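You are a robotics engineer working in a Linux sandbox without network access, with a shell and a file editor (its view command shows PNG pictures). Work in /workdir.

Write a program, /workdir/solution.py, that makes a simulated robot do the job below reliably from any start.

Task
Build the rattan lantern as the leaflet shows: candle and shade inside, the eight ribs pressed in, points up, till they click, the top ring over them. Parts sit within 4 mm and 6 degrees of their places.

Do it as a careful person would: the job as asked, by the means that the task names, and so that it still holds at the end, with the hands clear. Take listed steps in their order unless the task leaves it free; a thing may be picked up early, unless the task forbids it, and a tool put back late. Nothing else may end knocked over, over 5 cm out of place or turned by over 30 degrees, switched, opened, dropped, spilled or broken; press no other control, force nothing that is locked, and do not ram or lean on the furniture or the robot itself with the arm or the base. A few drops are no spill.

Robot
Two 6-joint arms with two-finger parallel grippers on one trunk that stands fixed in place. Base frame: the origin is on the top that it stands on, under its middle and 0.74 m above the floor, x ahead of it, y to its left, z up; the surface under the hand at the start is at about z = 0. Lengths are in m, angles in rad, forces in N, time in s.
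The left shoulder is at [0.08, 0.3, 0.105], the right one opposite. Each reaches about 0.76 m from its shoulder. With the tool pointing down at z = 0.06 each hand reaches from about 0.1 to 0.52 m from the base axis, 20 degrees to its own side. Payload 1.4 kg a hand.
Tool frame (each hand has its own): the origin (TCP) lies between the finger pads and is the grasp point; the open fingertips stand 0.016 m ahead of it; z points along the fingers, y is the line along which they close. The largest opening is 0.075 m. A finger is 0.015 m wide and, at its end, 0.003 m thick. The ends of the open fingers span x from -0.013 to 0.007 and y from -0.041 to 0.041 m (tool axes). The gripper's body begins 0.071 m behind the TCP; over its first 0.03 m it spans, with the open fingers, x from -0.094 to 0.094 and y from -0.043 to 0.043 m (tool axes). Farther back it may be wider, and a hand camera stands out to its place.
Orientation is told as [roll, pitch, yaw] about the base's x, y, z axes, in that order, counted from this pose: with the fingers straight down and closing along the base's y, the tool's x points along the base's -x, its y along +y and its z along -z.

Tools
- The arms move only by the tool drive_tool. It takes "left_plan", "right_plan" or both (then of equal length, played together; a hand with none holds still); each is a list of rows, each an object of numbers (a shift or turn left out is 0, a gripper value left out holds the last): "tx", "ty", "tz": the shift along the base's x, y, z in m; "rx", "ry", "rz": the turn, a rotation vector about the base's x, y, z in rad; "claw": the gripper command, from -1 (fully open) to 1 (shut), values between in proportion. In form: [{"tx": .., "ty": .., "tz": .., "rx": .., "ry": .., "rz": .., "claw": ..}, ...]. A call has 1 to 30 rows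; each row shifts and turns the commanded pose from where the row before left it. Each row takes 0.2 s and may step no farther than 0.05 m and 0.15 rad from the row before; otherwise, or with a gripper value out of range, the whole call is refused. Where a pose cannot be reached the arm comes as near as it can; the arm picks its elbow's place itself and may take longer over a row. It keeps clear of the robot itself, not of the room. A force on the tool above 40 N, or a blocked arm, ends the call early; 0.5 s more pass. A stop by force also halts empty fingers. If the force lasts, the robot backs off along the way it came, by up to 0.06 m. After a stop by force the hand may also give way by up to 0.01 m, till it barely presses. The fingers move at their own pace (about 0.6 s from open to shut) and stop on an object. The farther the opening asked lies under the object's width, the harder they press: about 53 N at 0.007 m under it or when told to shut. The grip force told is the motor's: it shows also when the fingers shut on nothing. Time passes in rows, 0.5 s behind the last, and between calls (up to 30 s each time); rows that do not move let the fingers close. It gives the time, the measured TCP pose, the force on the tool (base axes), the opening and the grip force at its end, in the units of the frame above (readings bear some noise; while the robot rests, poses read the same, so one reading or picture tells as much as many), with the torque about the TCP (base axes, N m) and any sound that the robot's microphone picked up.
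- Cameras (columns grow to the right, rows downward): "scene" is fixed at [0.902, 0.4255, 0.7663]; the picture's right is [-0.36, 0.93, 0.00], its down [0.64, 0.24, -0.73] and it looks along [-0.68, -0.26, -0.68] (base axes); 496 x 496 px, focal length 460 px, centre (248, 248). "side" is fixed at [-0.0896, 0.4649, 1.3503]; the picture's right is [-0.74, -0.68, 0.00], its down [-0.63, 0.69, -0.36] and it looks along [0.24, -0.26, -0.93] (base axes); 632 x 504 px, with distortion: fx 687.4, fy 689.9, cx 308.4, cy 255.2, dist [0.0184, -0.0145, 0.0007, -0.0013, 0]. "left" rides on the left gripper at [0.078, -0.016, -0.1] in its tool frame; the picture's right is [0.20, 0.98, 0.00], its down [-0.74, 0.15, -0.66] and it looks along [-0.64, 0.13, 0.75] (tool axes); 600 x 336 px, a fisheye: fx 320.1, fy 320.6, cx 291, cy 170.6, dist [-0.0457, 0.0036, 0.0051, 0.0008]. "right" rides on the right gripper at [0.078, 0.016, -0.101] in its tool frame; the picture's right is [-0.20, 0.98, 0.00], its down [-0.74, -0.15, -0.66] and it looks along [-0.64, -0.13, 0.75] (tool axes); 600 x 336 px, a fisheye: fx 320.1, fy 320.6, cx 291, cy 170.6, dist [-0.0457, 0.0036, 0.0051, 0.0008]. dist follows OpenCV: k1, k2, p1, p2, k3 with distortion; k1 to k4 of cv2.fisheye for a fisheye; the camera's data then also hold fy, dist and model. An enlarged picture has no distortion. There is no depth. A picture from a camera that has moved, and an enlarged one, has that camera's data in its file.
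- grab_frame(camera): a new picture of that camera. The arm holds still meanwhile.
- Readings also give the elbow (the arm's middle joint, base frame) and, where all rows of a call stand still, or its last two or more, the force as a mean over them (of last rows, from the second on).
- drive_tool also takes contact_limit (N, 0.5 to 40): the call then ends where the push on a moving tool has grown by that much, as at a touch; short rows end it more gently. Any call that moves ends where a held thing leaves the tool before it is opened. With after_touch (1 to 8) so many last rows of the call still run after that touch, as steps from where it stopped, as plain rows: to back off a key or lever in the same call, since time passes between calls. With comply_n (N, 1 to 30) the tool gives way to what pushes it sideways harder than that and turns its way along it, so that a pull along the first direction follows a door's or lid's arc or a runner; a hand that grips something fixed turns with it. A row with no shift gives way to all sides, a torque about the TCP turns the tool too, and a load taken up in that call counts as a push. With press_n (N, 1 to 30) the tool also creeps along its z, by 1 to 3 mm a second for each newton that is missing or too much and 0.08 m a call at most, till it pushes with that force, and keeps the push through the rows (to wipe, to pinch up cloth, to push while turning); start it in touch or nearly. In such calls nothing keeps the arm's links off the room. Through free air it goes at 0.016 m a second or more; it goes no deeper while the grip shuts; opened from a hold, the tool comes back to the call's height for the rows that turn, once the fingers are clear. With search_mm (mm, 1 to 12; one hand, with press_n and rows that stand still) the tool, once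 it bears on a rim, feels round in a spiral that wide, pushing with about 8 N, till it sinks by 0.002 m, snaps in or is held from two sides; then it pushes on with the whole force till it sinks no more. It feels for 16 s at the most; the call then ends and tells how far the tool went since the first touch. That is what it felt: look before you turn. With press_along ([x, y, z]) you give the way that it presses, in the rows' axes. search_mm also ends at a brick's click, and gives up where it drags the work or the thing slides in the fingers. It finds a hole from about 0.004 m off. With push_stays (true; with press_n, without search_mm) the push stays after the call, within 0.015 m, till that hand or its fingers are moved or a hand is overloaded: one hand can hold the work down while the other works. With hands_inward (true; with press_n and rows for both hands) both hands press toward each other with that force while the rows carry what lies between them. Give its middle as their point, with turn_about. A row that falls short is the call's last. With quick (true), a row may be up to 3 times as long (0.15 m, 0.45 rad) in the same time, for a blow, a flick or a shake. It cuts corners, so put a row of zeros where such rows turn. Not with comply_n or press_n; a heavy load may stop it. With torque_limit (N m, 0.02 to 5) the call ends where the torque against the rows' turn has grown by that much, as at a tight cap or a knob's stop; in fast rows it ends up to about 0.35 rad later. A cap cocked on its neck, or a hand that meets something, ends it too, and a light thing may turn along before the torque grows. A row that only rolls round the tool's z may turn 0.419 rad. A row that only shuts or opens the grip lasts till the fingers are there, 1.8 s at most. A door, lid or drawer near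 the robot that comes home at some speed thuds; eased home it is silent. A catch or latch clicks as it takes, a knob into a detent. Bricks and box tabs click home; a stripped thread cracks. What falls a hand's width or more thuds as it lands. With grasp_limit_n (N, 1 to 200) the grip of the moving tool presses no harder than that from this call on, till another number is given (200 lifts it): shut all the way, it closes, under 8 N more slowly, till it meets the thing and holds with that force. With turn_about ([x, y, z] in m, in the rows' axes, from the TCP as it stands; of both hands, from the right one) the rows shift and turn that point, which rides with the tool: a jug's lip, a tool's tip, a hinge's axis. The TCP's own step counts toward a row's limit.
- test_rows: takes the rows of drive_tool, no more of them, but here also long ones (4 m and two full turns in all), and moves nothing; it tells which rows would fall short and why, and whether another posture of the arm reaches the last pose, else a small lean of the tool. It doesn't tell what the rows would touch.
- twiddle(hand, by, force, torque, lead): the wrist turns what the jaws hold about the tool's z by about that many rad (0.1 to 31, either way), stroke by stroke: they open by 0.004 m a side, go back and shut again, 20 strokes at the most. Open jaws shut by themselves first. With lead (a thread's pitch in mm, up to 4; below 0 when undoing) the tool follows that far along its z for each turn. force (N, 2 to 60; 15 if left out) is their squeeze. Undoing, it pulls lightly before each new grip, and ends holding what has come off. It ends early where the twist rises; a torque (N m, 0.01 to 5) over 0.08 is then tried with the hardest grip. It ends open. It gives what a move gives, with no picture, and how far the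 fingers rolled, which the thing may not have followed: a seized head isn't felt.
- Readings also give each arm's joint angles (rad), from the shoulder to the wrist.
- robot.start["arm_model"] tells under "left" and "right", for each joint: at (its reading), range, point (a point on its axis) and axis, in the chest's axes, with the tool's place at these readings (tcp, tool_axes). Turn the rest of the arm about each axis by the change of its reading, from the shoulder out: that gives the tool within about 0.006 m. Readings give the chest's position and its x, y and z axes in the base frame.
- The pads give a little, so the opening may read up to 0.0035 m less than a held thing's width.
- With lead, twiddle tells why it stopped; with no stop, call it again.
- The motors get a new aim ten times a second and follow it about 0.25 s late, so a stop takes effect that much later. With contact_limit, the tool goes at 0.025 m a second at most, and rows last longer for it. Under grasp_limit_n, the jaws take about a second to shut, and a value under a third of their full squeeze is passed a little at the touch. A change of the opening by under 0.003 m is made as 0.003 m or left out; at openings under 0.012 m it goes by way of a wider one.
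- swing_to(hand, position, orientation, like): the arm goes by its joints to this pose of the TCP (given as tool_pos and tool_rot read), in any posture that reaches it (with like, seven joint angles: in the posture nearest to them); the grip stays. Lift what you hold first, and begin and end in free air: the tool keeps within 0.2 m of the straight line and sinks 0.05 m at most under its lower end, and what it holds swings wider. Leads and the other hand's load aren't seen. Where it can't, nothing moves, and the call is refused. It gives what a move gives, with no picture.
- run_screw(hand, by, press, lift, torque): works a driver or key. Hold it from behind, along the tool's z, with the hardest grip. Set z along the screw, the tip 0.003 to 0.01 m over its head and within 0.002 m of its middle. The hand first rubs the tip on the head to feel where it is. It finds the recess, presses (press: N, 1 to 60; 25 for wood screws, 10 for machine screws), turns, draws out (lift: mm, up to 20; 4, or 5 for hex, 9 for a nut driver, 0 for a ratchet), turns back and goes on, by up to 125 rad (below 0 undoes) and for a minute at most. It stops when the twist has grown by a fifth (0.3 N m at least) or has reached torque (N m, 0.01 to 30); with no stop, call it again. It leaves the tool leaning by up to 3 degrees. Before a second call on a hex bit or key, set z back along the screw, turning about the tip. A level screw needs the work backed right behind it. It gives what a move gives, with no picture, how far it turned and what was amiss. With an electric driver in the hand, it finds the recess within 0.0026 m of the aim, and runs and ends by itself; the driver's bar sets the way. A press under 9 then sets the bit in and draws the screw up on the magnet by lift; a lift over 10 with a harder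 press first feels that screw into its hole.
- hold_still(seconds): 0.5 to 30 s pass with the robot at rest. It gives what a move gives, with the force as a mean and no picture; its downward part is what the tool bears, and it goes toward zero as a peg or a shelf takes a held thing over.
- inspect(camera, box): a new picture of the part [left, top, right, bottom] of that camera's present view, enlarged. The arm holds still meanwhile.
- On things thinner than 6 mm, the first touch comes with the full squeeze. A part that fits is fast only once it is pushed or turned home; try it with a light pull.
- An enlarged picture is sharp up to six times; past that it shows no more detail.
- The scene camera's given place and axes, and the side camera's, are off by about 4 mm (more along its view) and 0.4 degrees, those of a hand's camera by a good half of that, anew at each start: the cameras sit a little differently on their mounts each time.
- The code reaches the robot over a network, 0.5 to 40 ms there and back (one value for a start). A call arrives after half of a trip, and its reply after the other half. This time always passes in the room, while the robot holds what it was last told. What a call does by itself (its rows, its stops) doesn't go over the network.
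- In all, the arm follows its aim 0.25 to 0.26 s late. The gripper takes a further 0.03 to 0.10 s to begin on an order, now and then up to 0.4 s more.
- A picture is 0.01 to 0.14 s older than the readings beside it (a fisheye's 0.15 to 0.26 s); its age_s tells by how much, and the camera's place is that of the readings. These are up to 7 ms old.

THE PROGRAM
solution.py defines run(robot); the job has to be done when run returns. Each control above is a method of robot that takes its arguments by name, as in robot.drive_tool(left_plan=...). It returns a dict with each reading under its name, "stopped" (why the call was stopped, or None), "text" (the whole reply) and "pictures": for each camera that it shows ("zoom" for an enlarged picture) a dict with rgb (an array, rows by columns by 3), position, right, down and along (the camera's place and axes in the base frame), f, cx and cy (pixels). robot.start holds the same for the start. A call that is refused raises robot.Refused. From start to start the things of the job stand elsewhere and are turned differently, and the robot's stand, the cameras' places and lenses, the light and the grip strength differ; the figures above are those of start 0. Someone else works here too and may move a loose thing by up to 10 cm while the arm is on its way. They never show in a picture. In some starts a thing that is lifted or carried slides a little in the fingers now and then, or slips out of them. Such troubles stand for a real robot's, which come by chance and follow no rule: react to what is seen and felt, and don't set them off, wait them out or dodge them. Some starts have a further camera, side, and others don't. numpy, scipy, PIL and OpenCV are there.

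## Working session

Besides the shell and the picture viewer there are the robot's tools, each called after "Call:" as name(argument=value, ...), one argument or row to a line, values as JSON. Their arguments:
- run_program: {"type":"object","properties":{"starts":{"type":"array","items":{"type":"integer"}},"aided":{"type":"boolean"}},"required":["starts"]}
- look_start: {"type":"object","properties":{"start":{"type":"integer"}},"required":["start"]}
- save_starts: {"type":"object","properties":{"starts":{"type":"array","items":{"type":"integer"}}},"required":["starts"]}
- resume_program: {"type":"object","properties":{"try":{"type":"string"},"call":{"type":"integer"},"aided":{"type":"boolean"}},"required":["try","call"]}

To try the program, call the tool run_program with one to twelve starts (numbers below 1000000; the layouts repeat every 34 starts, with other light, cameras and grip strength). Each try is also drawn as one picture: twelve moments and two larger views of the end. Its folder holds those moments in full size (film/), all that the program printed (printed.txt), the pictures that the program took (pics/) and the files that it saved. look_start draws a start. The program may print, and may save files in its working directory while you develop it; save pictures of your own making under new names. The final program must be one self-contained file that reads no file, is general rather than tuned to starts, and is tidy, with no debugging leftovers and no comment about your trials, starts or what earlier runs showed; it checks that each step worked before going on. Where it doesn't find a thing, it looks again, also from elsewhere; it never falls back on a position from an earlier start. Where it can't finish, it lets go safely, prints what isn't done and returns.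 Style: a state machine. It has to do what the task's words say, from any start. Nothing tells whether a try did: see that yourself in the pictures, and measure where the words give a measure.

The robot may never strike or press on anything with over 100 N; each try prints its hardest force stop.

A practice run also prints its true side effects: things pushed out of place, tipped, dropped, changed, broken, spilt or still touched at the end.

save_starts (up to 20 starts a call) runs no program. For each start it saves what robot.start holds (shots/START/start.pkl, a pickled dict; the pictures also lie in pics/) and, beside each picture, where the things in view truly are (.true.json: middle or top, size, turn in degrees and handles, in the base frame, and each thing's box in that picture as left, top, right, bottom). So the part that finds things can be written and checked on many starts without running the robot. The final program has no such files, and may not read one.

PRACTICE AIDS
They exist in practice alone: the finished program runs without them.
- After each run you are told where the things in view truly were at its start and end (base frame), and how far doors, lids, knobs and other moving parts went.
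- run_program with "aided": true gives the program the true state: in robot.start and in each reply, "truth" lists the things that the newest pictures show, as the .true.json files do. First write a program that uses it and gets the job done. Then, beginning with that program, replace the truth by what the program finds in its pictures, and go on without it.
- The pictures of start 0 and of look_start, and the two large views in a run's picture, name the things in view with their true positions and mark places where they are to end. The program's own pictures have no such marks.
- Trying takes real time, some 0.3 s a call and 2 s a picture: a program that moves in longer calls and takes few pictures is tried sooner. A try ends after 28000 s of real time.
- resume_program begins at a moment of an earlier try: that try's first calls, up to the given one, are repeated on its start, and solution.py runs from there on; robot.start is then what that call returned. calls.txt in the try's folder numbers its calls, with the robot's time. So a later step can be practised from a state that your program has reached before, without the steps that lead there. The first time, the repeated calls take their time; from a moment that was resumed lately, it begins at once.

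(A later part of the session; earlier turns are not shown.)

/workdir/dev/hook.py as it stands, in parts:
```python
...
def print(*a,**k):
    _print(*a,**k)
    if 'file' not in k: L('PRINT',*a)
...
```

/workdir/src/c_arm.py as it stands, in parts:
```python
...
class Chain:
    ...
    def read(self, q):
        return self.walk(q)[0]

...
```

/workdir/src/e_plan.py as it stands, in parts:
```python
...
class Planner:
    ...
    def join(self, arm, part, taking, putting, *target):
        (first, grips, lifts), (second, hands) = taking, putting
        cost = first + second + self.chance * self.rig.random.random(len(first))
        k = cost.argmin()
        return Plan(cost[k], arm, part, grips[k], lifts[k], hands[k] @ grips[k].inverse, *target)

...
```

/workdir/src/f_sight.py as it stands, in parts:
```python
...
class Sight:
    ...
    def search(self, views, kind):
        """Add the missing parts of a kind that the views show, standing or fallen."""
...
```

View /workdir/v/a.png

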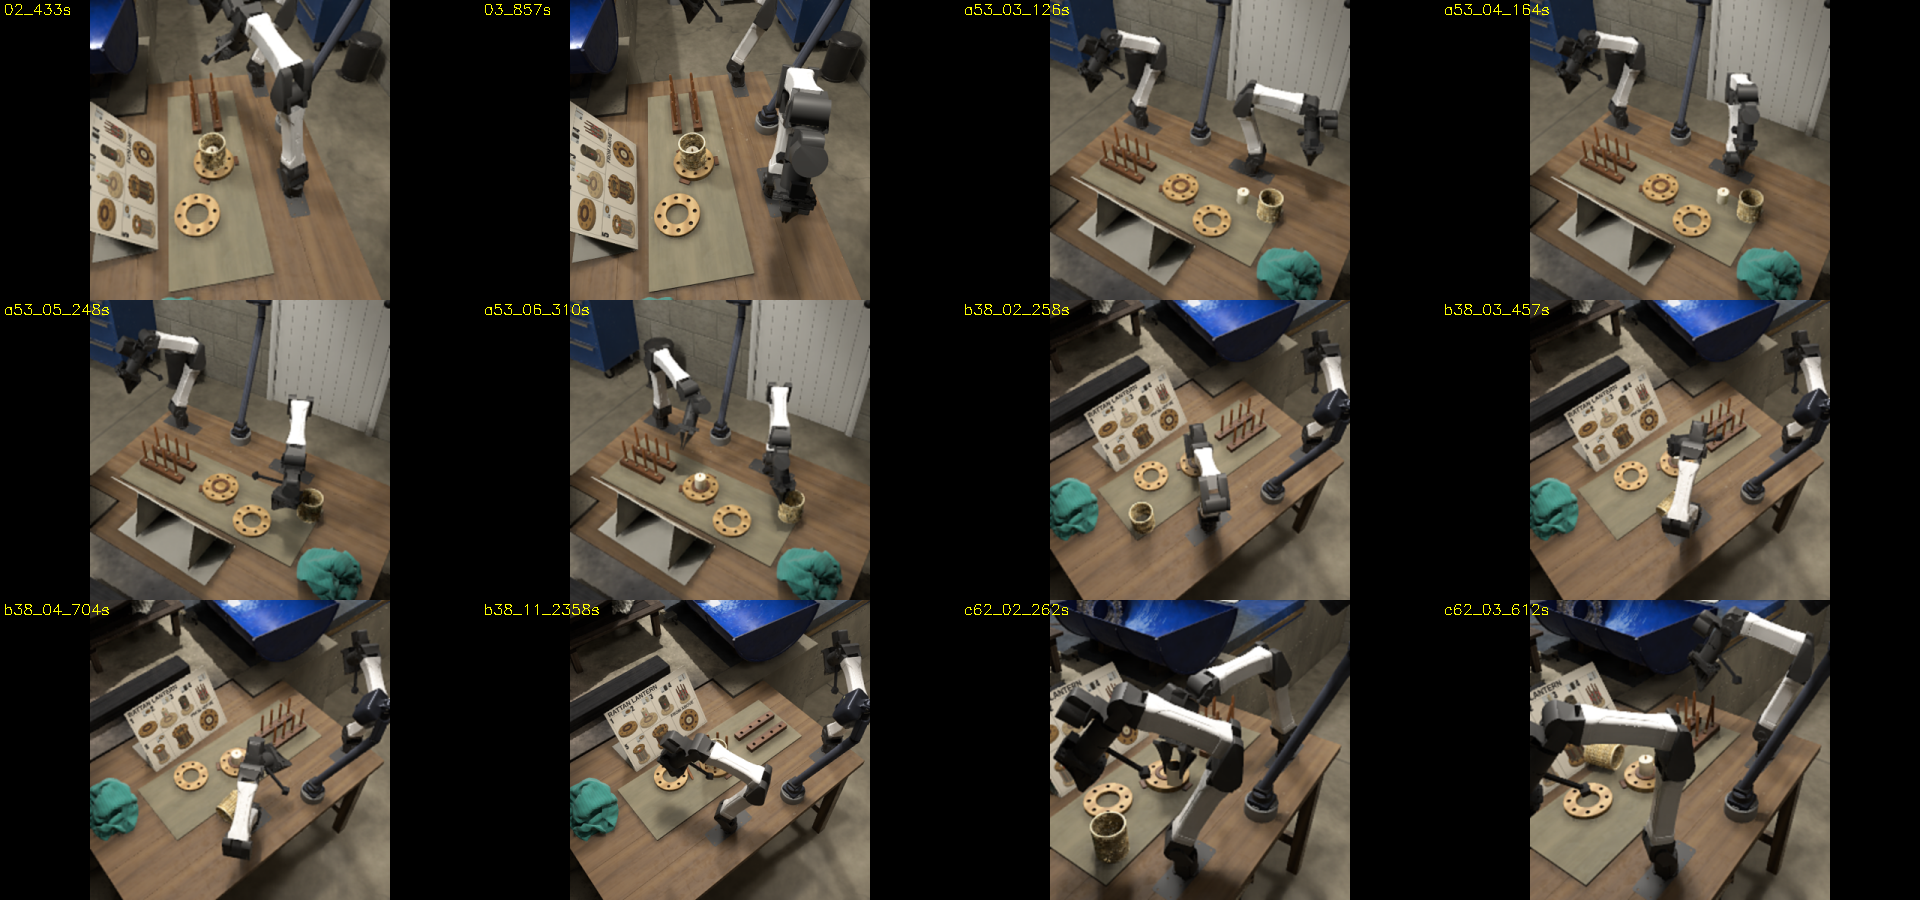

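```bash
cd /workdir; cat dev/t10.py dev/lib.py; sed -n '/c124\] STATE recover/,/no loose/p' runs/025_start34/log.txt | grep -v " tr \| mv " | cut -c1-250 | head -50; ls runs/025_start34/views*
```

```text
exec(open('/workdir/dev/lib.py').read())
VERB=int(os.environ.get('V',0)); KINDS=[globals()[k.upper()] for k in os.environ.get('K','candle shade rib ring').split()]
def mid(kind,p): return p.at(.0375*UP) if kind is CANDLE else kind.middle(p)
fp=Sight.try_guess; LOG=[]
def f2(s,views,part,g):
    f=fp(s,views,part,g); LOG.append((part,f)); return f
Sight.try_guess=f2
cd=Volume.candidates; CAND=[]
def c2(s,*a,**k):
    r=cd(s,*a,**k); CAND.append((s.kind,r)); return r
Volume.candidates=c2
for f in sys.argv[1:]:
    n=int(f.split('start')[1].split('/')[0])%34; T=truth_of(n); vs,W0=unpickle(f); vs=[revive(v) for v in vs if not(os.environ.get('NOSIDE') and v.name=='side')]
    W=World(W0.base); S=Sight(None); S.world=W; off=np.r_[W.base.p[:2]-T['base']['centre'][:2],0]; t=time.time(); out=[]; LOG.clear(); CAND.clear()
    truth={CANDLE:[T['candle']],SHADE:[T['shade']],RING:[T['ring']],RIB:T['ribs']}
    def err(kind,p): return min(norm(mid(kind,p)-off-x['centre']) for x in truth[kind])*1e3
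    for kind in KINDS:
        S.search(vs,kind); ps=[p for p in W.loose if p.kind is kind]
        fs=[(err(kind,f.pose),getattr(f,os.environ.get('P','proof'))) for p,f in LOG if p.kind is kind]
        cs=[(err(kind,p),m) for k,r in CAND if k is kind for m,p in r]
        good=[s for e,s in fs if e<12]; bad=[s for e,s in fs if e>=12]
        out.append(f"{kind.name} {len(ps)} e{max([err(kind,p.pose) for p in ps],default=-1):.0f} t{np.degrees(max([p.pose.tilt for p in ps],default=0)):.0f} s{min(good,default=0):.2f}/{max(bad,default=0):.2f} m{min([m for e,m in cs if e<15][:len(truth[kind])],default=0):.2f}/{max([m for e,m in cs if e>=15],default=0):.2f}")
        if VERB:
            print([(round(e),round(float(m),2)) for e,m in cs][:14]); print([(round(e),round(float(s),2)) for e,s in fs])
    print(f.split('/')[1][:12],len(vs),' | '.join(out),f'{time.time()-t:.0f}s',flush=True)
import glob,pickle,json,sys,time,os
for _f in sorted(glob.glob('/workdir/src/*.py')): exec(compile(open(_f).read(),_f,'exec'))
np.set_printoptions(precision=2,suppress=True,linewidth=200)
def draw(fit,k=0,size=400):
    v=fit.views[k]; im=v.rgb.copy()
    for t in fit.traces():
        if t.index==k:
            for u in t.uv: cv2.circle(im,tuple(int(a) for a in np.round(u*8)),10,(0,255,255),-1,cv2.LINE_AA,3)
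    im=cv2.resize(im,(size,int(size*im.shape[0]/im.shape[1])),interpolation=cv2.INTER_AREA)
    cv2.putText(im,f'{v.name} {fit.seen[k]:.0f}/{fit.expected[k]}',(3,14),0,.5,(255,255,0),1)
    return im
def sheet(ims,n=4,name='/workdir/v/a.png'):
    h=max(i.shape[0] for i in ims); w=max(i.shape[1] for i in ims)
    ims=[np.pad(i,((0,h-i.shape[0]),(0,w-i.shape[1]),(0,0))) for i in ims]
    while len(ims)%n: ims.append(np.zeros_like(ims[0]))
    cv2.imwrite(name,np.vstack([np.hstack(ims[i:i+n]) for i in range(0,len(ims),n)])[...,::-1])
def load_pic(png):
    j=json.load(open(png[:-4]+'.json')); j['rgb']=cv2.imread(png)[...,::-1].copy(); return j
def tune(items,dims,its=6,width=.0015,fix=()):
    """items: (view,pose,shape(dims)->fn,free 'eye'|'part',hidden) ; joint fit of dims"""
    names=list(dims); d=dict(dims); items=[list(i) for i in items]
    for it in range(its):
        n=len(names); H=np.eye(n)*1e4; b=np.zeros(n); back=[]; stats={}
        for I in items:
            views,pose,shape,free,hid=I; A=[];D=[];r=[];w=[]
            for v in views:
                es=shape(d)(pose,v.pose.p); ds=[shape({**d,k:d[k]+1e-6})(pose,v.pose.p) for k in names]
                for ei,e in enumerate(es):
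                    keep=v.lens.inside(v.project(e.points),8)
                    if hid is not None: keep&=~hid(e.points,v.pose.p)
                    if keep.sum()<3 or any(len(x[ei].points)!=len(keep) for x in ds): continue
                    e=e.only(keep); t=Trace(0,v,e,v.pose,lever_of(e.points,pose.p))
                    o,c=t.offsets(width if it<3 else width/2)
                    A.append(np.einsum('ni,nij->nj',t.normal,t.J)/t.scale)
                    D.append(np.stack([((v.project(x[ei].points[keep])-t.uv)*t.normal).sum(1)/t.scale/1e-6 for x in ds],1))
                    r.append(o); w.append((c>.1)/(1+(o/(width/3 if it<3 else .0003))**2)**2/.0002**2); stats.setdefault(ei,[]).append(o[c>.1])
            A,D,r,w=map(np.concatenate,(A,D,r,w)); Hi=np.linalg.inv((A.T*w)@A+np.eye(6)*1e2); C=(A.T*w)@D
            H+=(D.T*w)@D-C.T@Hi@C; b+=(D.T*w)@r-C.T@Hi@((A.T*w)@r); back.append((Hi,C,(A.T*w)@r))
        for k in fix: H[names.index(k),names.index(k)]+=1e16
        s=np.linalg.solve(H,b)
        for k,x in zip(names,s): d[k]+=x
        for I,(Hi,C,g) in zip(items,back): I[1]=I[1].nudged(Hi@(g-C@s))
    print({k:(round(float(d[k])*1e3,2),round(1e3*float(x),2)) for k,x in zip(names,np.sqrt(np.diag(np.linalg.inv(H))))})
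    print('mad',{k:round(1e3*float(np.median(np.abs(np.concatenate(v)))),2) for k,v in stats.items()})
    return d,items
def truth_of(n):
    T={}; ribs={}
    for f in sorted(glob.glob(f'/workdir/shots/{n}/pics/*.true.json')):
        for t in json.load(open(f))['things']:
            if t['name']=='cane rib': ribs[tuple(t['centre'])]=t
            else: T[t['name'].split()[-1]]=t
    T['ribs']=list(ribs.values()); return T
def start_of(n): return pickle.load(open(f'/workdir/shots/{n}/start.pkl','rb'))
STARTS=sorted(int(x) for x in os.listdir('/workdir/shots'))
import types
def unpickle(path):
    m=sys.modules.setdefault('<run_path>',types.ModuleType('<run_path>')); m.__dict__.update({k:v for k,v in globals().items() if isinstance(v,type)})
    class U(pickle.Unpickler):
        def persistent_load(s,n): return globals()[n.upper()]
    return U(open(path,'rb')).load()
def revive(v):
    if v.log is None: v.log=np.log(cv2.GaussianBlur(v.rgb.astype(np.float32),(0,0),0.6)+8)
    return v
def crops(fit,c,R=.06,S=150):
    ims=[]; tr=fit.traces()
    for k,v in enumerate(fit.views):
        if not fit.expected[k]: continue
        uv=v.project(c); r=R*v.lens.f[0]/norm(c-v.pose.p); g=S/2/r; M=np.array([[g,0,S/2-uv[0]*g],[0,g,S/2-uv[1]*g]]); a=cv2.warpAffine(v.rgb,M,(S,S))
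        for t in tr:
            if t.index==k:
                for u in t.uv: cv2.circle(a,tuple(int(8*x) for x in M@np.r_[u,1]),5,(0,255,255),-1,cv2.LINE_AA,3)
        cv2.putText(a,f'{v.name[:2]} {fit.seen[k]:.0f}/{fit.expected[k]}',(3,12),0,.4,(255,255,0),1); ims.append(a)
    return ims
class Refused(Exception): pass
[ 283 c124] STATE recover shade left w0.0
[ 286 c129] STATE survey shade left w4.1
[ 303 c142]    f71 rib 0.66 le33/62 sc17/23 si42/56 at [363.6, -211.5, 5.5] d [0.5, -0.2, -0.6] tilt [-0.6, -0.8] sd [0.9, 1.2, 0.7, 8.4]
[ 304 c142]    f72 rib 0.76 le36/47 le36/64 le18/18 ri62/63 sc16/20 si42/64 at [277.5, -45.2, 10.0] d [-0.4, -0.5, 0.9] tilt [0.2, -0.4] sd [0.6, 0.7, 0.5, 4.3]
[ 304 c142]    f73 rib 0.73 le34/55 le23/41 ri49/55 si45/57 at [278.2, -100.7, 4.5] d [-0.2, -0.7, 0.1] tilt [0.2, 0.0] sd [0.7, 1.0, 0.7, 4.6]
[ 305 c142]    f74 rib 0.64 sc24/25 si26/53 at [278.7, -209.1, 6.4] d [0.1, 0.5, 0.1] tilt [-0.5, -0.1] sd [1.1, 1.8, 0.6, 13.2]
[ 305 c142]    f75 rib 0.64 le15/19 sc4/5 si29/51 at [277.7, -155.8, 5.7] d [-0.6, -0.6, -0.4] tilt [-0.0, -1.0] sd [1.2, 1.8, 0.8, 16.0]
[ 305 c142]    f76 rib 0.65 le29/57 si42/53 at [364.6, -156.3, 3.8] d [1.4, -0.4, -0.6] tilt [-1.0, -0.2] sd [1.0, 1.4, 0.8, 8.3]
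[ 306 c142]    f77 rib 0.68 le28/63 le8/9 ri19/19 sc14/14 si46/64 at [363.5, -45.5, 10.8] d [-0.2, -1.2, 1.0] tilt [-0.2, -0.5] sd [0.6, 0.8, 0.5, 6.5]
[ 307 c142]    f78 rib 0.66 le29/45 sc11/12 si35/57 at [365.6, -101.0, 2.7] d [0.7, 0.0, -0.0] tilt [-0.6, -0.4] sd [1.0, 1.2, 0.6, 7.7]
[ 308 c142]    f79 ring 0.62 le115/185 le38/61 ri124/187 sc119/179 si8/40 at [389.4, 338.2, 10.6] d [0.1, -1.5, 1.1] tilt [0.4, 0.3] sd [0.3, 0.4, 0.6, 4.2]
[ 310 c142]    cand shade [(0.31, [301, 178, 4], 2), (0.21, [337, 134, 7], 2), (0.17, [310, 85, -1], 1), (0.16, [271, 135, 0], 3)]
[ 311 c142]    f80 shade 0.24 le17/97 le24/105 le16/106 ri43/105 sc22/79 si7/61 at [302.7, 169.5, 16.7] d [2.1, -8.9, 13.1] tilt [3.6, -1.8] sd [1.1, 1.3, 0.9, 9.2]
[ 313 c142]    f81 shade 0.25 le20/99 le24/116 le26/97 ri32/114 sc35/107 si20/105 at [340.3, 139.4, 24.2] d [3.3, 5.0, 17.6] tilt [-14.2, 1.5] sd [0.6, 1.1, 0.8, 8.2]
[ 315 c142]    f82 shade 0.18 le15/104 le16/89 le10/87 ri13/112 sc27/81 si12/73 at [316.0, 96.5, -8.9] d [6.0, 11.1, -7.6] tilt [-4.3, 5.4] sd [1.4, 1.5, 0.9, 12.8]
[ 316 c142]    f83 shade 0.14 le18/113 le13/94 le15/102 ri12/100 sc9/50 si4/45 at [275.9, 138.8, 6.4] d [5.0, 4.2, 6.6] tilt [-2.3, 1.7] sd [1.1, 1.5, 1.0, 11.5]
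[ 319 c142]    cand shade [(0.39, [344, 182, 38], 89), (0.22, [335, 203, 41], 84), (0.19, [349, 100, 47], 89), (0.18, [339, 302, 43], 89)]
[ 321 c142]    f84 shade 0.16 le7/98 le20/79 le17/89 ri11/76 sc9/57 si1/17 at [350.8, 174.1, 41.2] d [7.2, -7.7, 2.9] tilt [-57.1, -4.7] sd [0.8, 1.0, 1.3, 79.5]
[ 323 c142]    f85 shade 0.20 le15/89 le16/86 le15/83 ri22/77 sc13/67 si2/21 at [255.4, 158.4, 39.7] d [15.4, -6.6, 0.2] tilt [55.4, 13.9] sd [0.7, 0.8, 1.2, 77.0]
[ 325 c142]    f86 shade 0.23 le20/81 le17/80 le19/87 ri25/90 sc17/89 si7/43 at [326.0, 198.1, 34.9] d [-8.7, -4.6, -6.1] tilt [15.1, -55.1] sd [0.8, 0.9, 1.2, 22.6]
[ 326 c142]    f87 shade 0.15 le15/77 le8/82 le10/76 ri19/83 sc10/85 si4/42 at [356.7, 99.0, 39.8] d [-7.0, -3.5, -12.1] tilt [-16.0, 54.2] sd [0.8, 0.9, 1.3, 24.5]
[ 373 c176]    f88 rib 0.70 le39/64 sc19/23 si42/63 le19/43 le36/47 ri44/63 ri35/37 ri43/64 sc19/23 si43/63 at [364.0, -211.5, 5.7] d [0.9, -0.1, -0.4] tilt [-0.7, -0.3] sd [0.6, 0.8, 0.5, 4.9]
[ 381 c176]    f89 rib 0.72 le28/43 le35/64 le17/18 ri60/63 sc12/19 si49/64 le32/42 le30/63 le30/48 le4/5 ri40/46 ri47/52 ri33/64 ri39/45 sc13/19 si48/64 at [278.4, -45.4, 10.3] d [0.5, -0.7, 1.2] tilt [0.1, 0.1] sd [0.4, 0.5, 0.3, 3.0]
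[ 389 c176]    f90 rib 0.71 le33/55 le23/41 ri52/55 si46/57 le21/34 le25/57 le16/42 ri53/55 ri48/55 ri26/42 ri32/40 si44/57 at [279.6, -99.8, 4.5] d [1.1, 0.1, 0.0] tilt [-0.3, -0.4] sd [0.5, 0.7, 0.5, 3.4]
[ 395 c176]    f91 rib 0.67 sc25/27 si25/52 le8/17 le4/25 le48/65 ri49/59 ri52/63 ri39/64 sc25/27 si25/52 at [279.0, -209.7, 6.3] d [0.4, -0.2, 0.0] tilt [-0.5, -0.0] sd [0.5, 0.9, 0.4, 4.8]
[ 399 c176]    f92 rib 0.67 le16/20 sc3/4 si25/51 le9/11 le19/47 le48/65 ri52/60 ri59/64 ri21/48 ri23/25 sc3/4 si24/52 at [279.1, -155.6, 6.3] d [0.7, -0.5, 0.2] tilt [-0.3, -0.4] sd [0.6, 0.9, 0.6, 4.8]
[ 403 c176]    f93 rib 0.65 le39/64 si37/61 le37/44 le42/64 ri38/63 ri9/9 ri26/55 ri22/23 si35/61 at [365.1, -155.5, 6.7] d [1.9, 0.3, 2.2] tilt [-1.0, -0.4] sd [0.6, 0.9, 0.7, 4.5]
[ 408 c176]    f94 rib 0.69 le29/63 le8/9 ri18/19 sc14/14 si44/64 le28/36 le35/63 le12/19 ri23/31 ri24/27 ri35/64 ri50/63 sc14/14 si44/64 at [363.7, -45.8, 10.8] d [-0.0, -1.5, 1.0] tilt [-0.3, -0.4] sd [0.4, 0.5, 0.4, 4.0]
[ 410 c176]    f95 rib 0.67 le28/46 sc11/12 si37/57 le4/9 le30/43 le27/35 ri33/55 ri3/12 ri32/47 ri29/36 sc11/12 si36/57 at [365.1, -102.1, 3.1] d [0.3, -1.0, 0.3] tilt [-0.4, 0.2] sd [0.6, 0.8, 0.4, 4.3]
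[ 414 c176]    f96 ring 0.55 le119/185 le37/58 ri126/187 sc121/179 si8/40 le1/8 le108/172 le24/48 le115/184 le84/185 le15/185 le51/84 le38/65 ri1/4 ri110/181 sc121/179 si9/40 at [389.5, 339.3, 9.9] d [0.2, -0.4, 0.4] tilt [0.7, 0.1] sd [0.3, 0.3, 0.4
[ 419 c176]    cand shade [(0.31, [287, 130, 1], 1), (0.27, [289, 167, 0], 5), (0.25, [350, 140, -1], 2), (0.24, [9, -702, -2], 1)]
[ 425 c176]    f97 shade 0.22 le11/104 le30/104 le38/104 ri16/104 sc22/87 si13/73 le11/30 le14/104 le20/104 le29/104 le6/48 ri16/54 ri5/36 ri17/104 sc24/88 si12/73 at [293.5, 133.3, 9.9] d [6.4, 3.1, 8.7] tilt [9.1, -1.7] sd [0.7, 0.8, 0.6, 6.7]
[ 431 c176]    f98 shade 0.20 le11/97 le16/102 le16/110 ri8/104 sc19/74 si9/53 le3/18 le26/109 le16/110 le12/95 le3/16 le6/53 ri48/52 ri22/109 sc17/73 si8/53 at [294.8, 167.7, 9.5] d [5.7, 1.1, 9.9] tilt [1.0, 0.0] sd [0.7, 0.7, 0.6, 6.3]
[ 435 c176]    f99 shade 0.24 le14/91 le19/107 le8/85 ri16/94 sc19/94 si11/87 le8/21 le52/92 le33/103 le17/107 le10/66 ri32/38 ri4/48 ri35/103 sc19/94 si12/87 at [344.6, 146.9, 9.1] d [-5.3, 6.9, 10.4] tilt [-3.5, 0.4] sd [0.5, 0.8, 0.6, 6.0]
[ 437 c176]    f100 shade 0.12 sc5/91 si20/126 sc6/88 si20/126 at [21.4, -704.2, -6.8] d [12.0, -2.7, -4.7] tilt [-0.8, 0.5] sd [1.7, 2.8, 1.0, 16.1]
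[ 439 c176]    cand shade [(0.39, [292, 109, 30], 87), (0.32, [11, -730, 43], 87), (0.27, [366, 141, 32], 81)]
[ 443 c176]    f101 shade 0.16 le7/65 le9/88 le14/84 ri14/81 sc15/93 si6/41 le2/14 le18/84 le5/66 le7/89 le10/54 le4/8 le3/53 ri13/62 ri5/14 ri6/66 sc15/90 si9/41 at [294.7, 107.7, 36.4] d [3.2, -1.2, 6.2] tilt [8.3, 56.7] sd [0.6, 0.6, 0.7, 13.1]
[ 446 c176]    f102 shade 0.17 le8/66 le9/87 le13/80 ri15/86 sc19/82 si5/44 le2/15 le13/79 le12/65 le12/93 le7/47 le2/6 le3/35 ri14/69 ri6/14 ri17/65 sc17/76 si5/44 at [303.5, 207.6, 40.9] d [-2.8, -5.1, 5.3] tilt [-4.5, -57.0] sd [0.6, 0.6, 0.8, 10.
[ 448 c176]    f103 shade 0.12 sc0/36 si24/125 sc0/36 si14/125 at [13.0, -730.4, 42.2] d [2.0, -0.5, -0.4] tilt [2.9, 57.2] sd [1.9, 3.2, 1.7, 27.0]
[ 449 c176]    f104 shade 0.12 sc0/49 si25/124 sc0/49 si13/124 at [23.5, -626.8, 40.5] d [5.9, -1.5, -8.1] tilt [-5.9, -56.9] sd [2.0, 3.1, 2.1, 19.9]
[ 452 c176]    f105 shade 0.16 le6/105 le11/78 le13/73 ri8/107 sc19/70 si11/71 le2/31 le24/72 le8/103 le20/79 le6/26 ri17/89 ri10/64 ri10/105 sc17/71 si13/71 at [347.8, 145.5, 32.7] d [-17.8, 5.0, 0.3] tilt [-33.8, -45.4] sd [0.5, 0.7, 0.7, 47.2]
[ 455 c176]    f106 shade 0.18 le11/113 le14/80 le11/76 ri18/108 sc22/74 si9/68 le3/31 le27/74 le8/105 le19/81 le7/34 ri20/89 ri11/64 ri8/110 sc22/74 si11/68 at [287.4, 62.4, 51.3] d [-6.4, -3.3, 2.7] tilt [33.4, 46.0] sd [0.5, 0.5, 0.5, 46.5]
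[ 539 c231]    f107 rib 0.78 ri42/56 ri28/28 ri36/57 sc23/27 si45/56 le36/57 le19/21 le15/17 le22/25 le5/6 ri0/3 ri38/57 ri34/37 ri53/57 ri38/56 sc23/27 si45/56 at [363.0, -210.9, 5.0] d [-0.0, 0.4, -1.1] tilt [-0.1, -0.5] sd [0.5, 0.8, 0.5, 3.9]
[ 550 c231]    f108 rib 0.71 ri40/46 ri46/52 ri34/64 ri38/45 sc11/19 si50/64 le23/44 le23/26 le9/16 le12/30 le37/63 le12/18 le11/17 ri10/13 ri58/61 ri23/49 ri45/64 ri28/36 ri49/64 sc10/19 si49/64 at [278.7, -45.9, 9.3] d [0.8, -1.3, 0.2] tilt [-0.1, 
[ 561 c231]    f109 rib 0.75 ri52/55 ri50/56 ri25/42 ri33/40 sc3/3 si43/57 le4/7 le27/38 le8/8 le0/12 le8/30 ri51/54 ri30/53 ri22/56 ri49/57 ri48/55 ri4/9 ri52/54 sc3/3 si44/57 at [279.2, -100.6, 4.2] d [0.8, -0.6, -0.2] tilt [0.0, -0.3] sd [0.4, 0.7
[ 572 c231]    f110 rib 0.77 ri49/59 ri60/63 ri31/64 sc24/27 si28/50 le26/39 le49/64 le25/32 le11/13 ri30/43 ri27/28 ri28/46 ri56/61 ri58/64 ri51/63 sc25/27 si32/49 at [277.9, -210.6, 5.9] d [-0.8, -1.1, -0.4] tilt [0.0, -0.3] sd [0.4, 0.7, 0.4, 3.4]
[ 579 c231]    f111 rib 0.77 ri52/55 ri54/57 ri20/41 ri17/18 sc4/4 si22/45 le14/15 le31/56 le7/7 le8/11 ri34/34 ri34/44 ri31/52 ri49/56 ri49/56 ri49/57 sc3/4 si27/45 at [279.0, -156.0, 5.1] d [0.7, -0.8, -1.0] tilt [-0.1, -0.3] sd [0.5, 0.8, 0.5, 3.1
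[ 585 c231]    f112 rib 0.69 ri39/56 ri10/10 ri30/51 ri16/16 sc1/3 si37/54 le26/46 le11/28 le3/3 le7/8 ri44/55 ri20/35 ri18/23 ri38/57 ri44/58 sc1/3 si40/53 at [364.7, -156.2, 5.1] d [1.5, -0.4, 0.6] tilt [-0.5, 0.1] sd [0.6, 0.8, 0.6, 3.6]
[ 592 c231]    f113 rib 0.70 ri23/31 ri22/30 ri37/64 ri47/63 sc13/14 si44/64 le28/63 le34/63 le23/25 le41/59 le27/35 le15/19 le6/6 ri56/62 ri17/34 ri21/25 ri18/22 ri34/52 ri18/28 sc13/14 si45/64 at [363.7, -45.3, 10.1] d [0.0, -1.1, 0.3] tilt [-0.1, 
[ 600 c231]    f114 rib 0.73 ri36/55 ri4/4 ri33/47 ri29/36 sc11/12 si43/57 le29/38 le27/42 le4/4 le0/6 ri46/56 ri10/28 ri11/12 ri42/56 ri29/42 ri10/12 sc11/12 si43/57 at [365.2, -100.6, 2.9] d [0.4, 0.4, 0.1] tilt [-0.2, -0.1] sd [0.5, 0.7, 0.4, 3.3]
runs/025_start34/views_1025.pkl
runs/025_start34/views_1052.pkl
runs/025_start34/views_1121.pkl
runs/025_start34/views_1156.pkl
runs/025_start34/views_1265.pkl
runs/025_start34/views_1386.pkl
runs/025_start34/views_142.pkl
runs/025_start34/views_1547.pkl
runs/025_start34/views_1659.pkl
runs/025_start34/views_1684.pkl
runs/025_start34/views_176.pkl
runs/025_start34/views_231.pkl
runs/025_start34/views_245.pkl
runs/025_start34/views_278.pkl
runs/025_start34/views_339.pkl
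runs/025_start34/views_353.pkl
runs/025_start34/views_385.pkl
runs/025_start34/views_442.pkl
runs/025_start34/views_456.pkl
runs/025_start34/views_492.pkl
runs/025_start34/views_551.pkl
runs/025_start34/views_564.pkl
runs/025_start34/views_597.pkl
runs/025_start34/views_65.pkl
runs/025_start34/views_660.pkl
runs/025_start34/views_673.pkl
runs/025_start34/views_705.pkl
runs/025_start34/views_767.pkl
runs/025_start34/views_780.pkl
runs/025_start34/views_814.pkl
runs/025_start34/views_872.pkl
runs/025_start34/views_885.pkl
runs/025_start34/views_919.pkl
runs/025_start34/views_977.pkl
runs/025_start34/views_991.pkl
```

```bash
cd /workdir; cat > dev/cases.py <<'E'
import sys,re,glob
# list every search round: file, kind searched, best candidate supports
for d in sys.argv[1:]:
    Ls=open(d+'/log.txt').read().split('\n'); out=[]
    for i,l in enumerate(Ls):
        if 'DROP' in l or 'not where' in l or 'not in the f' in l or 'unsure' in l or 'left the tool' in l and 'PRINT' in l: out.append('\n  '+l.split('PRINT ')[1][:34]+':')
        m=re.match(r'\[ *\d+ c(\d+)\] +cand (\w+)',l)
        if m and (not out or out[-1]!=f'{m.group(1)}{m.group(2)[:2]}'): out.append(f'{m.group(1)}{m.group(2)[:2]}')
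        m=re.search(r'plan .* part (\[.*?\])',l)
        if m and out and not out[-1].startswith('->'): out.append('->'+m.group(1).replace(' ',''))
    print(d,' '.join(x for x in out))
E
python3 dev/cases.py runs/025* | cut -c1-200
```

```text
runs/025_start34 65ca 65sh 65ri ->[245.5,378.4,9.0] 
  DROP candle grasp 3 9 [-72.0, 234.: ->[224.1,505.9,9.3] 
  DROP shade carry 19 19 [-1.0, 2.0,: 142sh 176sh 231sh 245sh 278sh 339sh 353sh 385sh 442sh 456sh 492sh 551sh 564sh 597sh 660sh 673sh 705sh 767sh 780sh 814sh 872sh 885sh 919sh 977sh 991sh 1025sh 1052s
  DROP rib carry 21 28 [56.0, 45.0, : 1121ri 1156ri ->[363.2,-155.8,4.4] 
  DROP rib grasp 3 10 [49.0, -246.0,: 1265ri ->[427.1,184.6,15.3] 
  DROP rib carry 3 9 [65.0, -185.0, : 1386ri ->[278.3,-155.2,6.1] 
  DROP rib grasp 5 9 [-36.0, -357.0,: 1547ri ->[278.3,-211.2,10.3] 
  DROP ring carry 8 16 [69.0, 80.0, : 1659ri ->[428.0,322.9,8.4] 
  grasp: the left arm stopped: stopp: 1684ri ->[432.7,317.6,9.6]
runs/025_start35 61ca 61sh 61ri ->[175.3,186.4,21.5] 
  DROP candle carry 3 10 [-115.0, 58: 95ca 128ca ->[181.1,236.4,23.2] 
  DROP shade grasp 6 10 [-74.0, 348.: 213sh ->[244.5,495.1,10.0] 
  DROP rib carry 7 22 [149.0, -187.0: 275ri ->[370.9,-151.1,8.2] 
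  DROP rib carry 18 19 [58.0, -62.0,: 473ri ->[370.5,-95.3,5.4] 
  approach: the rib is not where it : 635ri ->[458.8,-57.3,12.6] 
  DROP rib grasp 6 10 [139.0, -210.0: 665ri ->[364.9,0.8,14.2] 
  DROP ring carry 5 14 [86.0, 116.0,: 773ri ->[417.2,276.4,12.8]
runs/025_start36 64ca 64sh 64ri ->[196.9,426.0,9.8] 
  DROP candle grasp 7 10 [-115.0, 27: 93ca ->[199.7,427.8,10.2] 
  DROP shade grasp 5 10 [-9.0, 334.0: 160sh ->[303.0,484.8,10.3] 
  DROP rib grasp 7 8 [50.0, -354.0, : 262ri ->[367.2,-41.9,11.0] 
  DROP rib grasp 9 10 [-32.0, -194.0: 382ri ->[279.2,-45.1,7.7] 
  DROP ring carry 6 15 [74.0, 82.0, : 630ri 666ri 731ri 744ri ->[388.4,224.1,67.7] 
  approach: the ring is not where it: 760ri ->[389.5,224.5,69.4]
runs/025_start38 68ca 68sh 68ri ->[229.1,350.4,9.3] 
  DROP candle carry 12 14 [-1.0, 23.: 101ca ->[314.6,189.0,37.6] 
  DROP shade carry 12 17 [17.0, 117.: 165sh ->[166.9,342.5,46.6] 
  grasp: the shade is not in the fin: 192sh 226sh ->[167.9,256.0,45.9] 
  approach: the shade is not where i: 245sh 280sh 345sh 359sh ->[168.0,258.0,43.3] 
  DROP rib grasp 3 9 [51.0, -361.0, : 432ri ->[381.3,-156.7,3.1] 
  DROP rib carry 12 14 [68.0, 33.0, : 501ri ->[296.6,-211.4,4.8] 
  DROP rib grasp 3 8 [-32.0, -195.0,: 564ri ->[293.1,-99.1,6.1] 
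  DROP rib carry 5 15 [118.0, -247.0: 675ri ->[293.6,-40.9,7.3] 
  DROP rib carry 4 11 [2.0, -161.0, : 737ri ->[366.0,-70.3,10.7] 
  approach: the rib is not where it : 756ri ->[437.5,-109.1,18.7] 
  approach: the rib is not where it : 904ri 936ri
runs/025_start53 66ca 66sh 66ri ->[238.2,347.3,9.8] 
  DROP candle grasp 5 8 [-85.0, 253.: 93ca ->[237.7,347.4,10.0] 
  DROP shade carry 7 20 [64.0, 260.0: 156sh ->[438.5,429.9,53.7] 
  approach: the shade is not where i: 172sh 204sh ->[438.7,430.8,55.6] 
  grasp: the shade's place is unsure: 231sh ->[502.4,435.4,52.3] 
  approach: the shade is not where i: 247sh
runs/025_start62 66ca 66sh 66ri ->[203.5,152.2,9.4] 
  DROP candle grasp 6 10 [-113.0, 10: 97ca ->[202.3,150.5,9.8] 
  approach: the shade is not where i: 150sh ->[322.1,348.2,8.5] 
  DROP shade carry 8 17 [60.0, 162.0: 180sh 214sh 267sh 280sh 314sh 372sh 385sh 421sh 482sh ->[431.0,59.4,54.3] 
  approach: the shade is not where i: 501sh ->[533.3,83.3,53.2] 
  grasp: the shade is not in the fin: 529sh 561sh ->[470.6,166.5,52.5] 
  DROP rib carry 18 19 [58.0, 47.0, : 628ri 663ri ->[367.9,-195.7,3.4] 
  DROP rib carry 7 13 [-94.0, -13.0,: 764ri ->[372.7,-255.1,5.1] 
  DROP rib grasp 6 10 [-37.0, -248.0: 832ri ->[284.0,-201.8,5.7] 
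  approach: the rib is not where it : 919ri 953ri 1017ri ->[284.1,-309.3,6.8] 
  DROP rib carry 12 14 [63.0, -91.0,: 1047ri 1082ri 1138ri ->[416.9,96.6,12.0] 
  DROP ring carry 7 14 [73.0, 84.0, : 1338ri ->[449.3,214.7,10.2]
```

```bash
cd /workdir; sed -n '/c156\]    cand/,/c247\] PRINT/p' runs/025_start53/log.txt | grep "shade\|refind\|PRINT" | grep -v "STATE" | sed -E 's/ sd \[.*//; s/^\[ *[0-9]+ //' | cut -c1-200 | awk 'length<200' | head -60
```

```text
c156]    cand shade [(0.3, [437, 493, 1], 1), (0.23, [424, 438, 7], 1), (0.15, [342, 306, -1], 1), (0.14, [294, 133, -2], 0)]
c156]    f92 shade 0.23 le26/73 le26/116 le18/126 sc30/125 si23/94 at [446.4, 482.5, -0.6] d [9.1, -10.3, -1.2] tilt [-5.2, 12.1]
c156]    f93 shade 0.16 le13/88 le16/116 le21/125 sc19/125 si10/64 at [417.9, 447.4, 2.3] d [-6.0, 9.5, -5.2] tilt [6.5, -7.1]
c156]    cand shade [(0.34, [444, 522, 40], 89), (0.18, [407, 223, 39], 89), (0.18, [361, 227, 40], 89), (0.17, [331, 169, 39], 88)]
c156]    f94 shade 0.50 le43/98 le87/125 le54/125 sc53/127 si37/80 at [456.9, 533.3, 53.2] d [12.9, 11.3, 13.0] tilt [-9.7, -56.5]
c156]    f95 shade 0.50 le44/99 le87/125 le57/125 sc51/126 si37/78 at [438.5, 429.9, 53.7] d [7.1, 12.1, 12.3] tilt [9.7, 56.5]
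c156]    f96 shade 0.14 le12/101 le14/95 le9/102 sc18/95 si13/81 at [395.3, 222.9, 28.4] d [-11.9, -0.5, -11.0] tilt [21.2, 52.3]
c156]    f97 shade 0.10 le10/103 le7/88 le8/99 sc9/93 si10/76 at [444.5, 319.4, 33.0] d [-10.3, 2.5, -7.9] tilt [-32.0, -47.4]
c156]    f98 shade 0.12 le12/110 le13/101 le13/107 sc10/97 si12/84 at [368.5, 226.0, 41.7] d [7.9, -0.9, 1.4] tilt [-8.9, 56.6]
c156]    f99 shade 0.12 le16/106 le16/106 le10/102 sc4/103 si12/77 at [350.6, 333.4, 50.5] d [19.1, 5.6, 8.4] tilt [11.2, -56.0]
c156]    f100 shade 0.15 le6/21 le12/96 le8/82 sc14/94 si9/46 at [343.2, 163.1, 30.9] d [12.1, -5.5, -7.9] tilt [-43.9, -35.5]
c156]    f101 shade 0.12 le7/41 le12/96 le3/63 sc6/88 si10/43 at [262.9, 89.5, 33.8] d [10.4, -9.5, -8.1] tilt [42.2, 38.7]
c158]    f102 shade 0.42 le52/124 at [438.0, 437.1, 50.0] d [-0.5, 7.2, -3.6] tilt [8.1, 56.7]
c158]    f103 shade 0.42 le52/123 at [438.1, 438.3, 50.1] d [-0.5, 8.4, -3.6] tilt [7.9, 56.7]
c158] PRINT approach: the shade is not where it was seen
c172]    cand shade [(0.36, [457, 492, 4], 2), (0.16, [441, 436, 5], 1), (0.15, [419, 351, 0], 2), (0.14, [455, 276, 1], 2)]
c172]    f113 shade 0.19 le13/37 le19/124 le22/95 sc16/125 si17/87 at [452.2, 487.6, 3.3] d [-5.0, -4.8, -0.6] tilt [0.5, 5.7]
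c172]    cand shade [(0.36, [511, 508, 42], 80), (0.2, [470, 423, 45], 86), (0.16, [303, 97, 44], 76)]
c172]    f114 shade 0.22 le14/53 le26/123 le19/79 sc29/126 si17/98 at [518.6, 500.3, 48.9] d [7.8, -7.5, 7.2] tilt [-56.5, -2.0]
c172]    f115 shade 0.23 le16/56 le26/112 le20/80 sc28/127 si17/95 at [414.7, 497.5, 64.0] d [5.8, 7.5, 4.4] tilt [55.6, -2.5]
c172]    f116 shade 0.21 le2/5 le21/77 le10/51 sc11/126 si25/90 at [470.2, 426.6, 42.3] d [0.1, 3.5, -2.2] tilt [-42.7, 38.1]
c172]    f117 shade 0.21 le3/5 le20/69 le6/28 sc12/126 si26/90 at [389.0, 496.2, 48.1] d [3.1, 10.8, -3.0] tilt [43.8, -36.8]
c204]    cand shade [(0.38, [454, 509, 5], 0), (0.24, [424, 468, 8], 3), (0.18, [300, 128, 3], 6), (0.17, [350, 306, -4], 3)]
c204]    cand shade [(0.4, [434, 431, 47], 89), (0.22, [236, 129, 35], 86)]
c204]    f131 shade 0.14 sc10/64 si8/12 le7/113 le10/111 le11/69 le3/29 le4/22 le15/108 ri9/97 ri14/114 sc10/64 si8/12 at [238.3, 133.7, 32.8] d [2.3, 4.5, -2.1] tilt [56.8, -1.3]
c204]    f132 shade 0.14 sc11/62 si9/15 le13/113 le6/110 le7/70 le2/29 le5/23 le16/106 ri7/99 ri14/111 sc11/62 si10/15 at [340.1, 130.2, 48.5] d [-0.5, -4.5, 6.5] tilt [-56.3, -0.4]
c206]    f133 shade 0.57 le70/124 at [435.8, 434.2, 51.3] d [-2.9, 3.4, -4.3] tilt [10.3, 56.4]
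c206]    f134 shade 0.62 le76/124 at [435.5, 434.4, 51.1] d [-3.2, 3.6, -4.6] tilt [10.4, 56.3]
c206]   refind True 5.7
c209]    f135 shade 0.60 le67/113 at [435.9, 433.0, 52.0] d [0.1, -1.2, 0.7] tilt [9.2, 56.5]
c209]    f136 shade 0.69 le79/114 at [435.6, 432.8, 52.0] d [-0.2, -1.4, 0.7] tilt [9.1, 56.6]
c209]   refind False 1.8
c211]    f137 shade 0.36 le36/102 at [443.4, 430.2, 53.7] d [7.5, -2.8, 1.7] tilt [7.2, 56.8]
c211]    f138 shade 0.64 le70/110 at [453.4, 430.3, 50.5] d [17.6, -2.7, -1.5] tilt [-0.7, 57.3]
c211]   refind False 8.8
c213]    f139 shade 0.30 le31/102 at [459.9, 429.3, 54.3] d [6.5, -1.0, 3.8] tilt [-1.8, 57.3]
c213]    f140 shade 0.64 le70/109 at [469.7, 431.4, 51.5] d [16.3, 1.1, 1.0] tilt [-9.8, 56.4]
c213]   refind False 8.0
c215]    f141 shade 0.33 le34/102 at [477.8, 430.6, 54.2] d [8.1, -0.9, 2.7] tilt [-11.6, 56.1]
c215]    f142 shade 0.70 le76/110 at [485.9, 433.4, 51.7] d [16.2, 2.0, 0.2] tilt [-18.1, 54.3]
c215]   refind False 8.6
c216] PRINT grasp: the shade's place is unsure
c231]    f152 shade 0.25 le38/126 le29/125 le16/114 sc44/126 si21/100 at [490.5, 433.9, 51.3] d [4.6, 0.5, -0.5] tilt [-18.1, 54.4]
c231]    cand shade [(0.38, [469, 486, 0], 0), (0.16, [457, 439, 8], 0), (0.15, [407, 346, -1], 0), (0.15, [475, 542, -1], 1)]
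c231]    f153 shade 0.18 le25/124 le19/126 le18/103 sc19/125 si13/54 at [456.6, 479.6, -8.8] d [-12.5, -6.5, -8.6] tilt [6.7, 2.8]
c231]    cand shade [(0.4, [500, 443, 44], 88), (0.19, [365, 337, 34], 84)]
c231]    f154 shade 0.48 le65/125 le59/125 le39/113 sc70/127 si55/110 at [502.4, 435.4, 52.3] d [2.0, -7.9, 8.3] tilt [-25.7, 51.2]
c231]    f155 shade 0.47 le62/126 le53/125 le45/111 sc65/126 si52/104 at [459.2, 532.1, 51.0] d [25.2, 7.5, 3.6] tilt [25.5, -51.3]
c233]    f156 shade 0.42 le50/119 at [501.6, 439.9, 53.1] d [-0.8, 4.5, 0.8] tilt [-25.1, 51.5]
c233]    f157 shade 0.49 le58/119 at [501.1, 439.2, 53.7] d [-1.3, 3.8, 1.4] tilt [-24.3, 51.9]
c233] PRINT approach: the shade is not where it was seen
c247]    cand shade [(0.37, [463, 479, 7], 1), (0.15, [335, 148, -2], 2), (0.15, [478, 539, 0], 1), (0.15, [403, 338, 1], 1)]
c247]    f167 shade 0.16 le22/123 le15/125 le14/125 sc24/125 si13/80 at [461.3, 486.3, 6.4] d [-1.5, 6.9, -0.3] tilt [4.1, -5.2]
c247]    cand shade [(0.44, [494, 444, 39], 86)]
c247]    f168 shade 0.51 le55/126 le53/125 le59/126 sc86/126 si54/109 at [505.3, 438.3, 51.2] d [11.5, -5.5, 12.0] tilt [-24.1, 52.0]
c247]    f169 shade 0.49 le52/125 le42/125 le61/126 sc89/126 si55/106 at [461.5, 533.5, 51.7] d [-0.0, -10.0, 4.9] tilt [23.9, -52.1]
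c247] PRINT choose: no arm can take the shade as it lies
```

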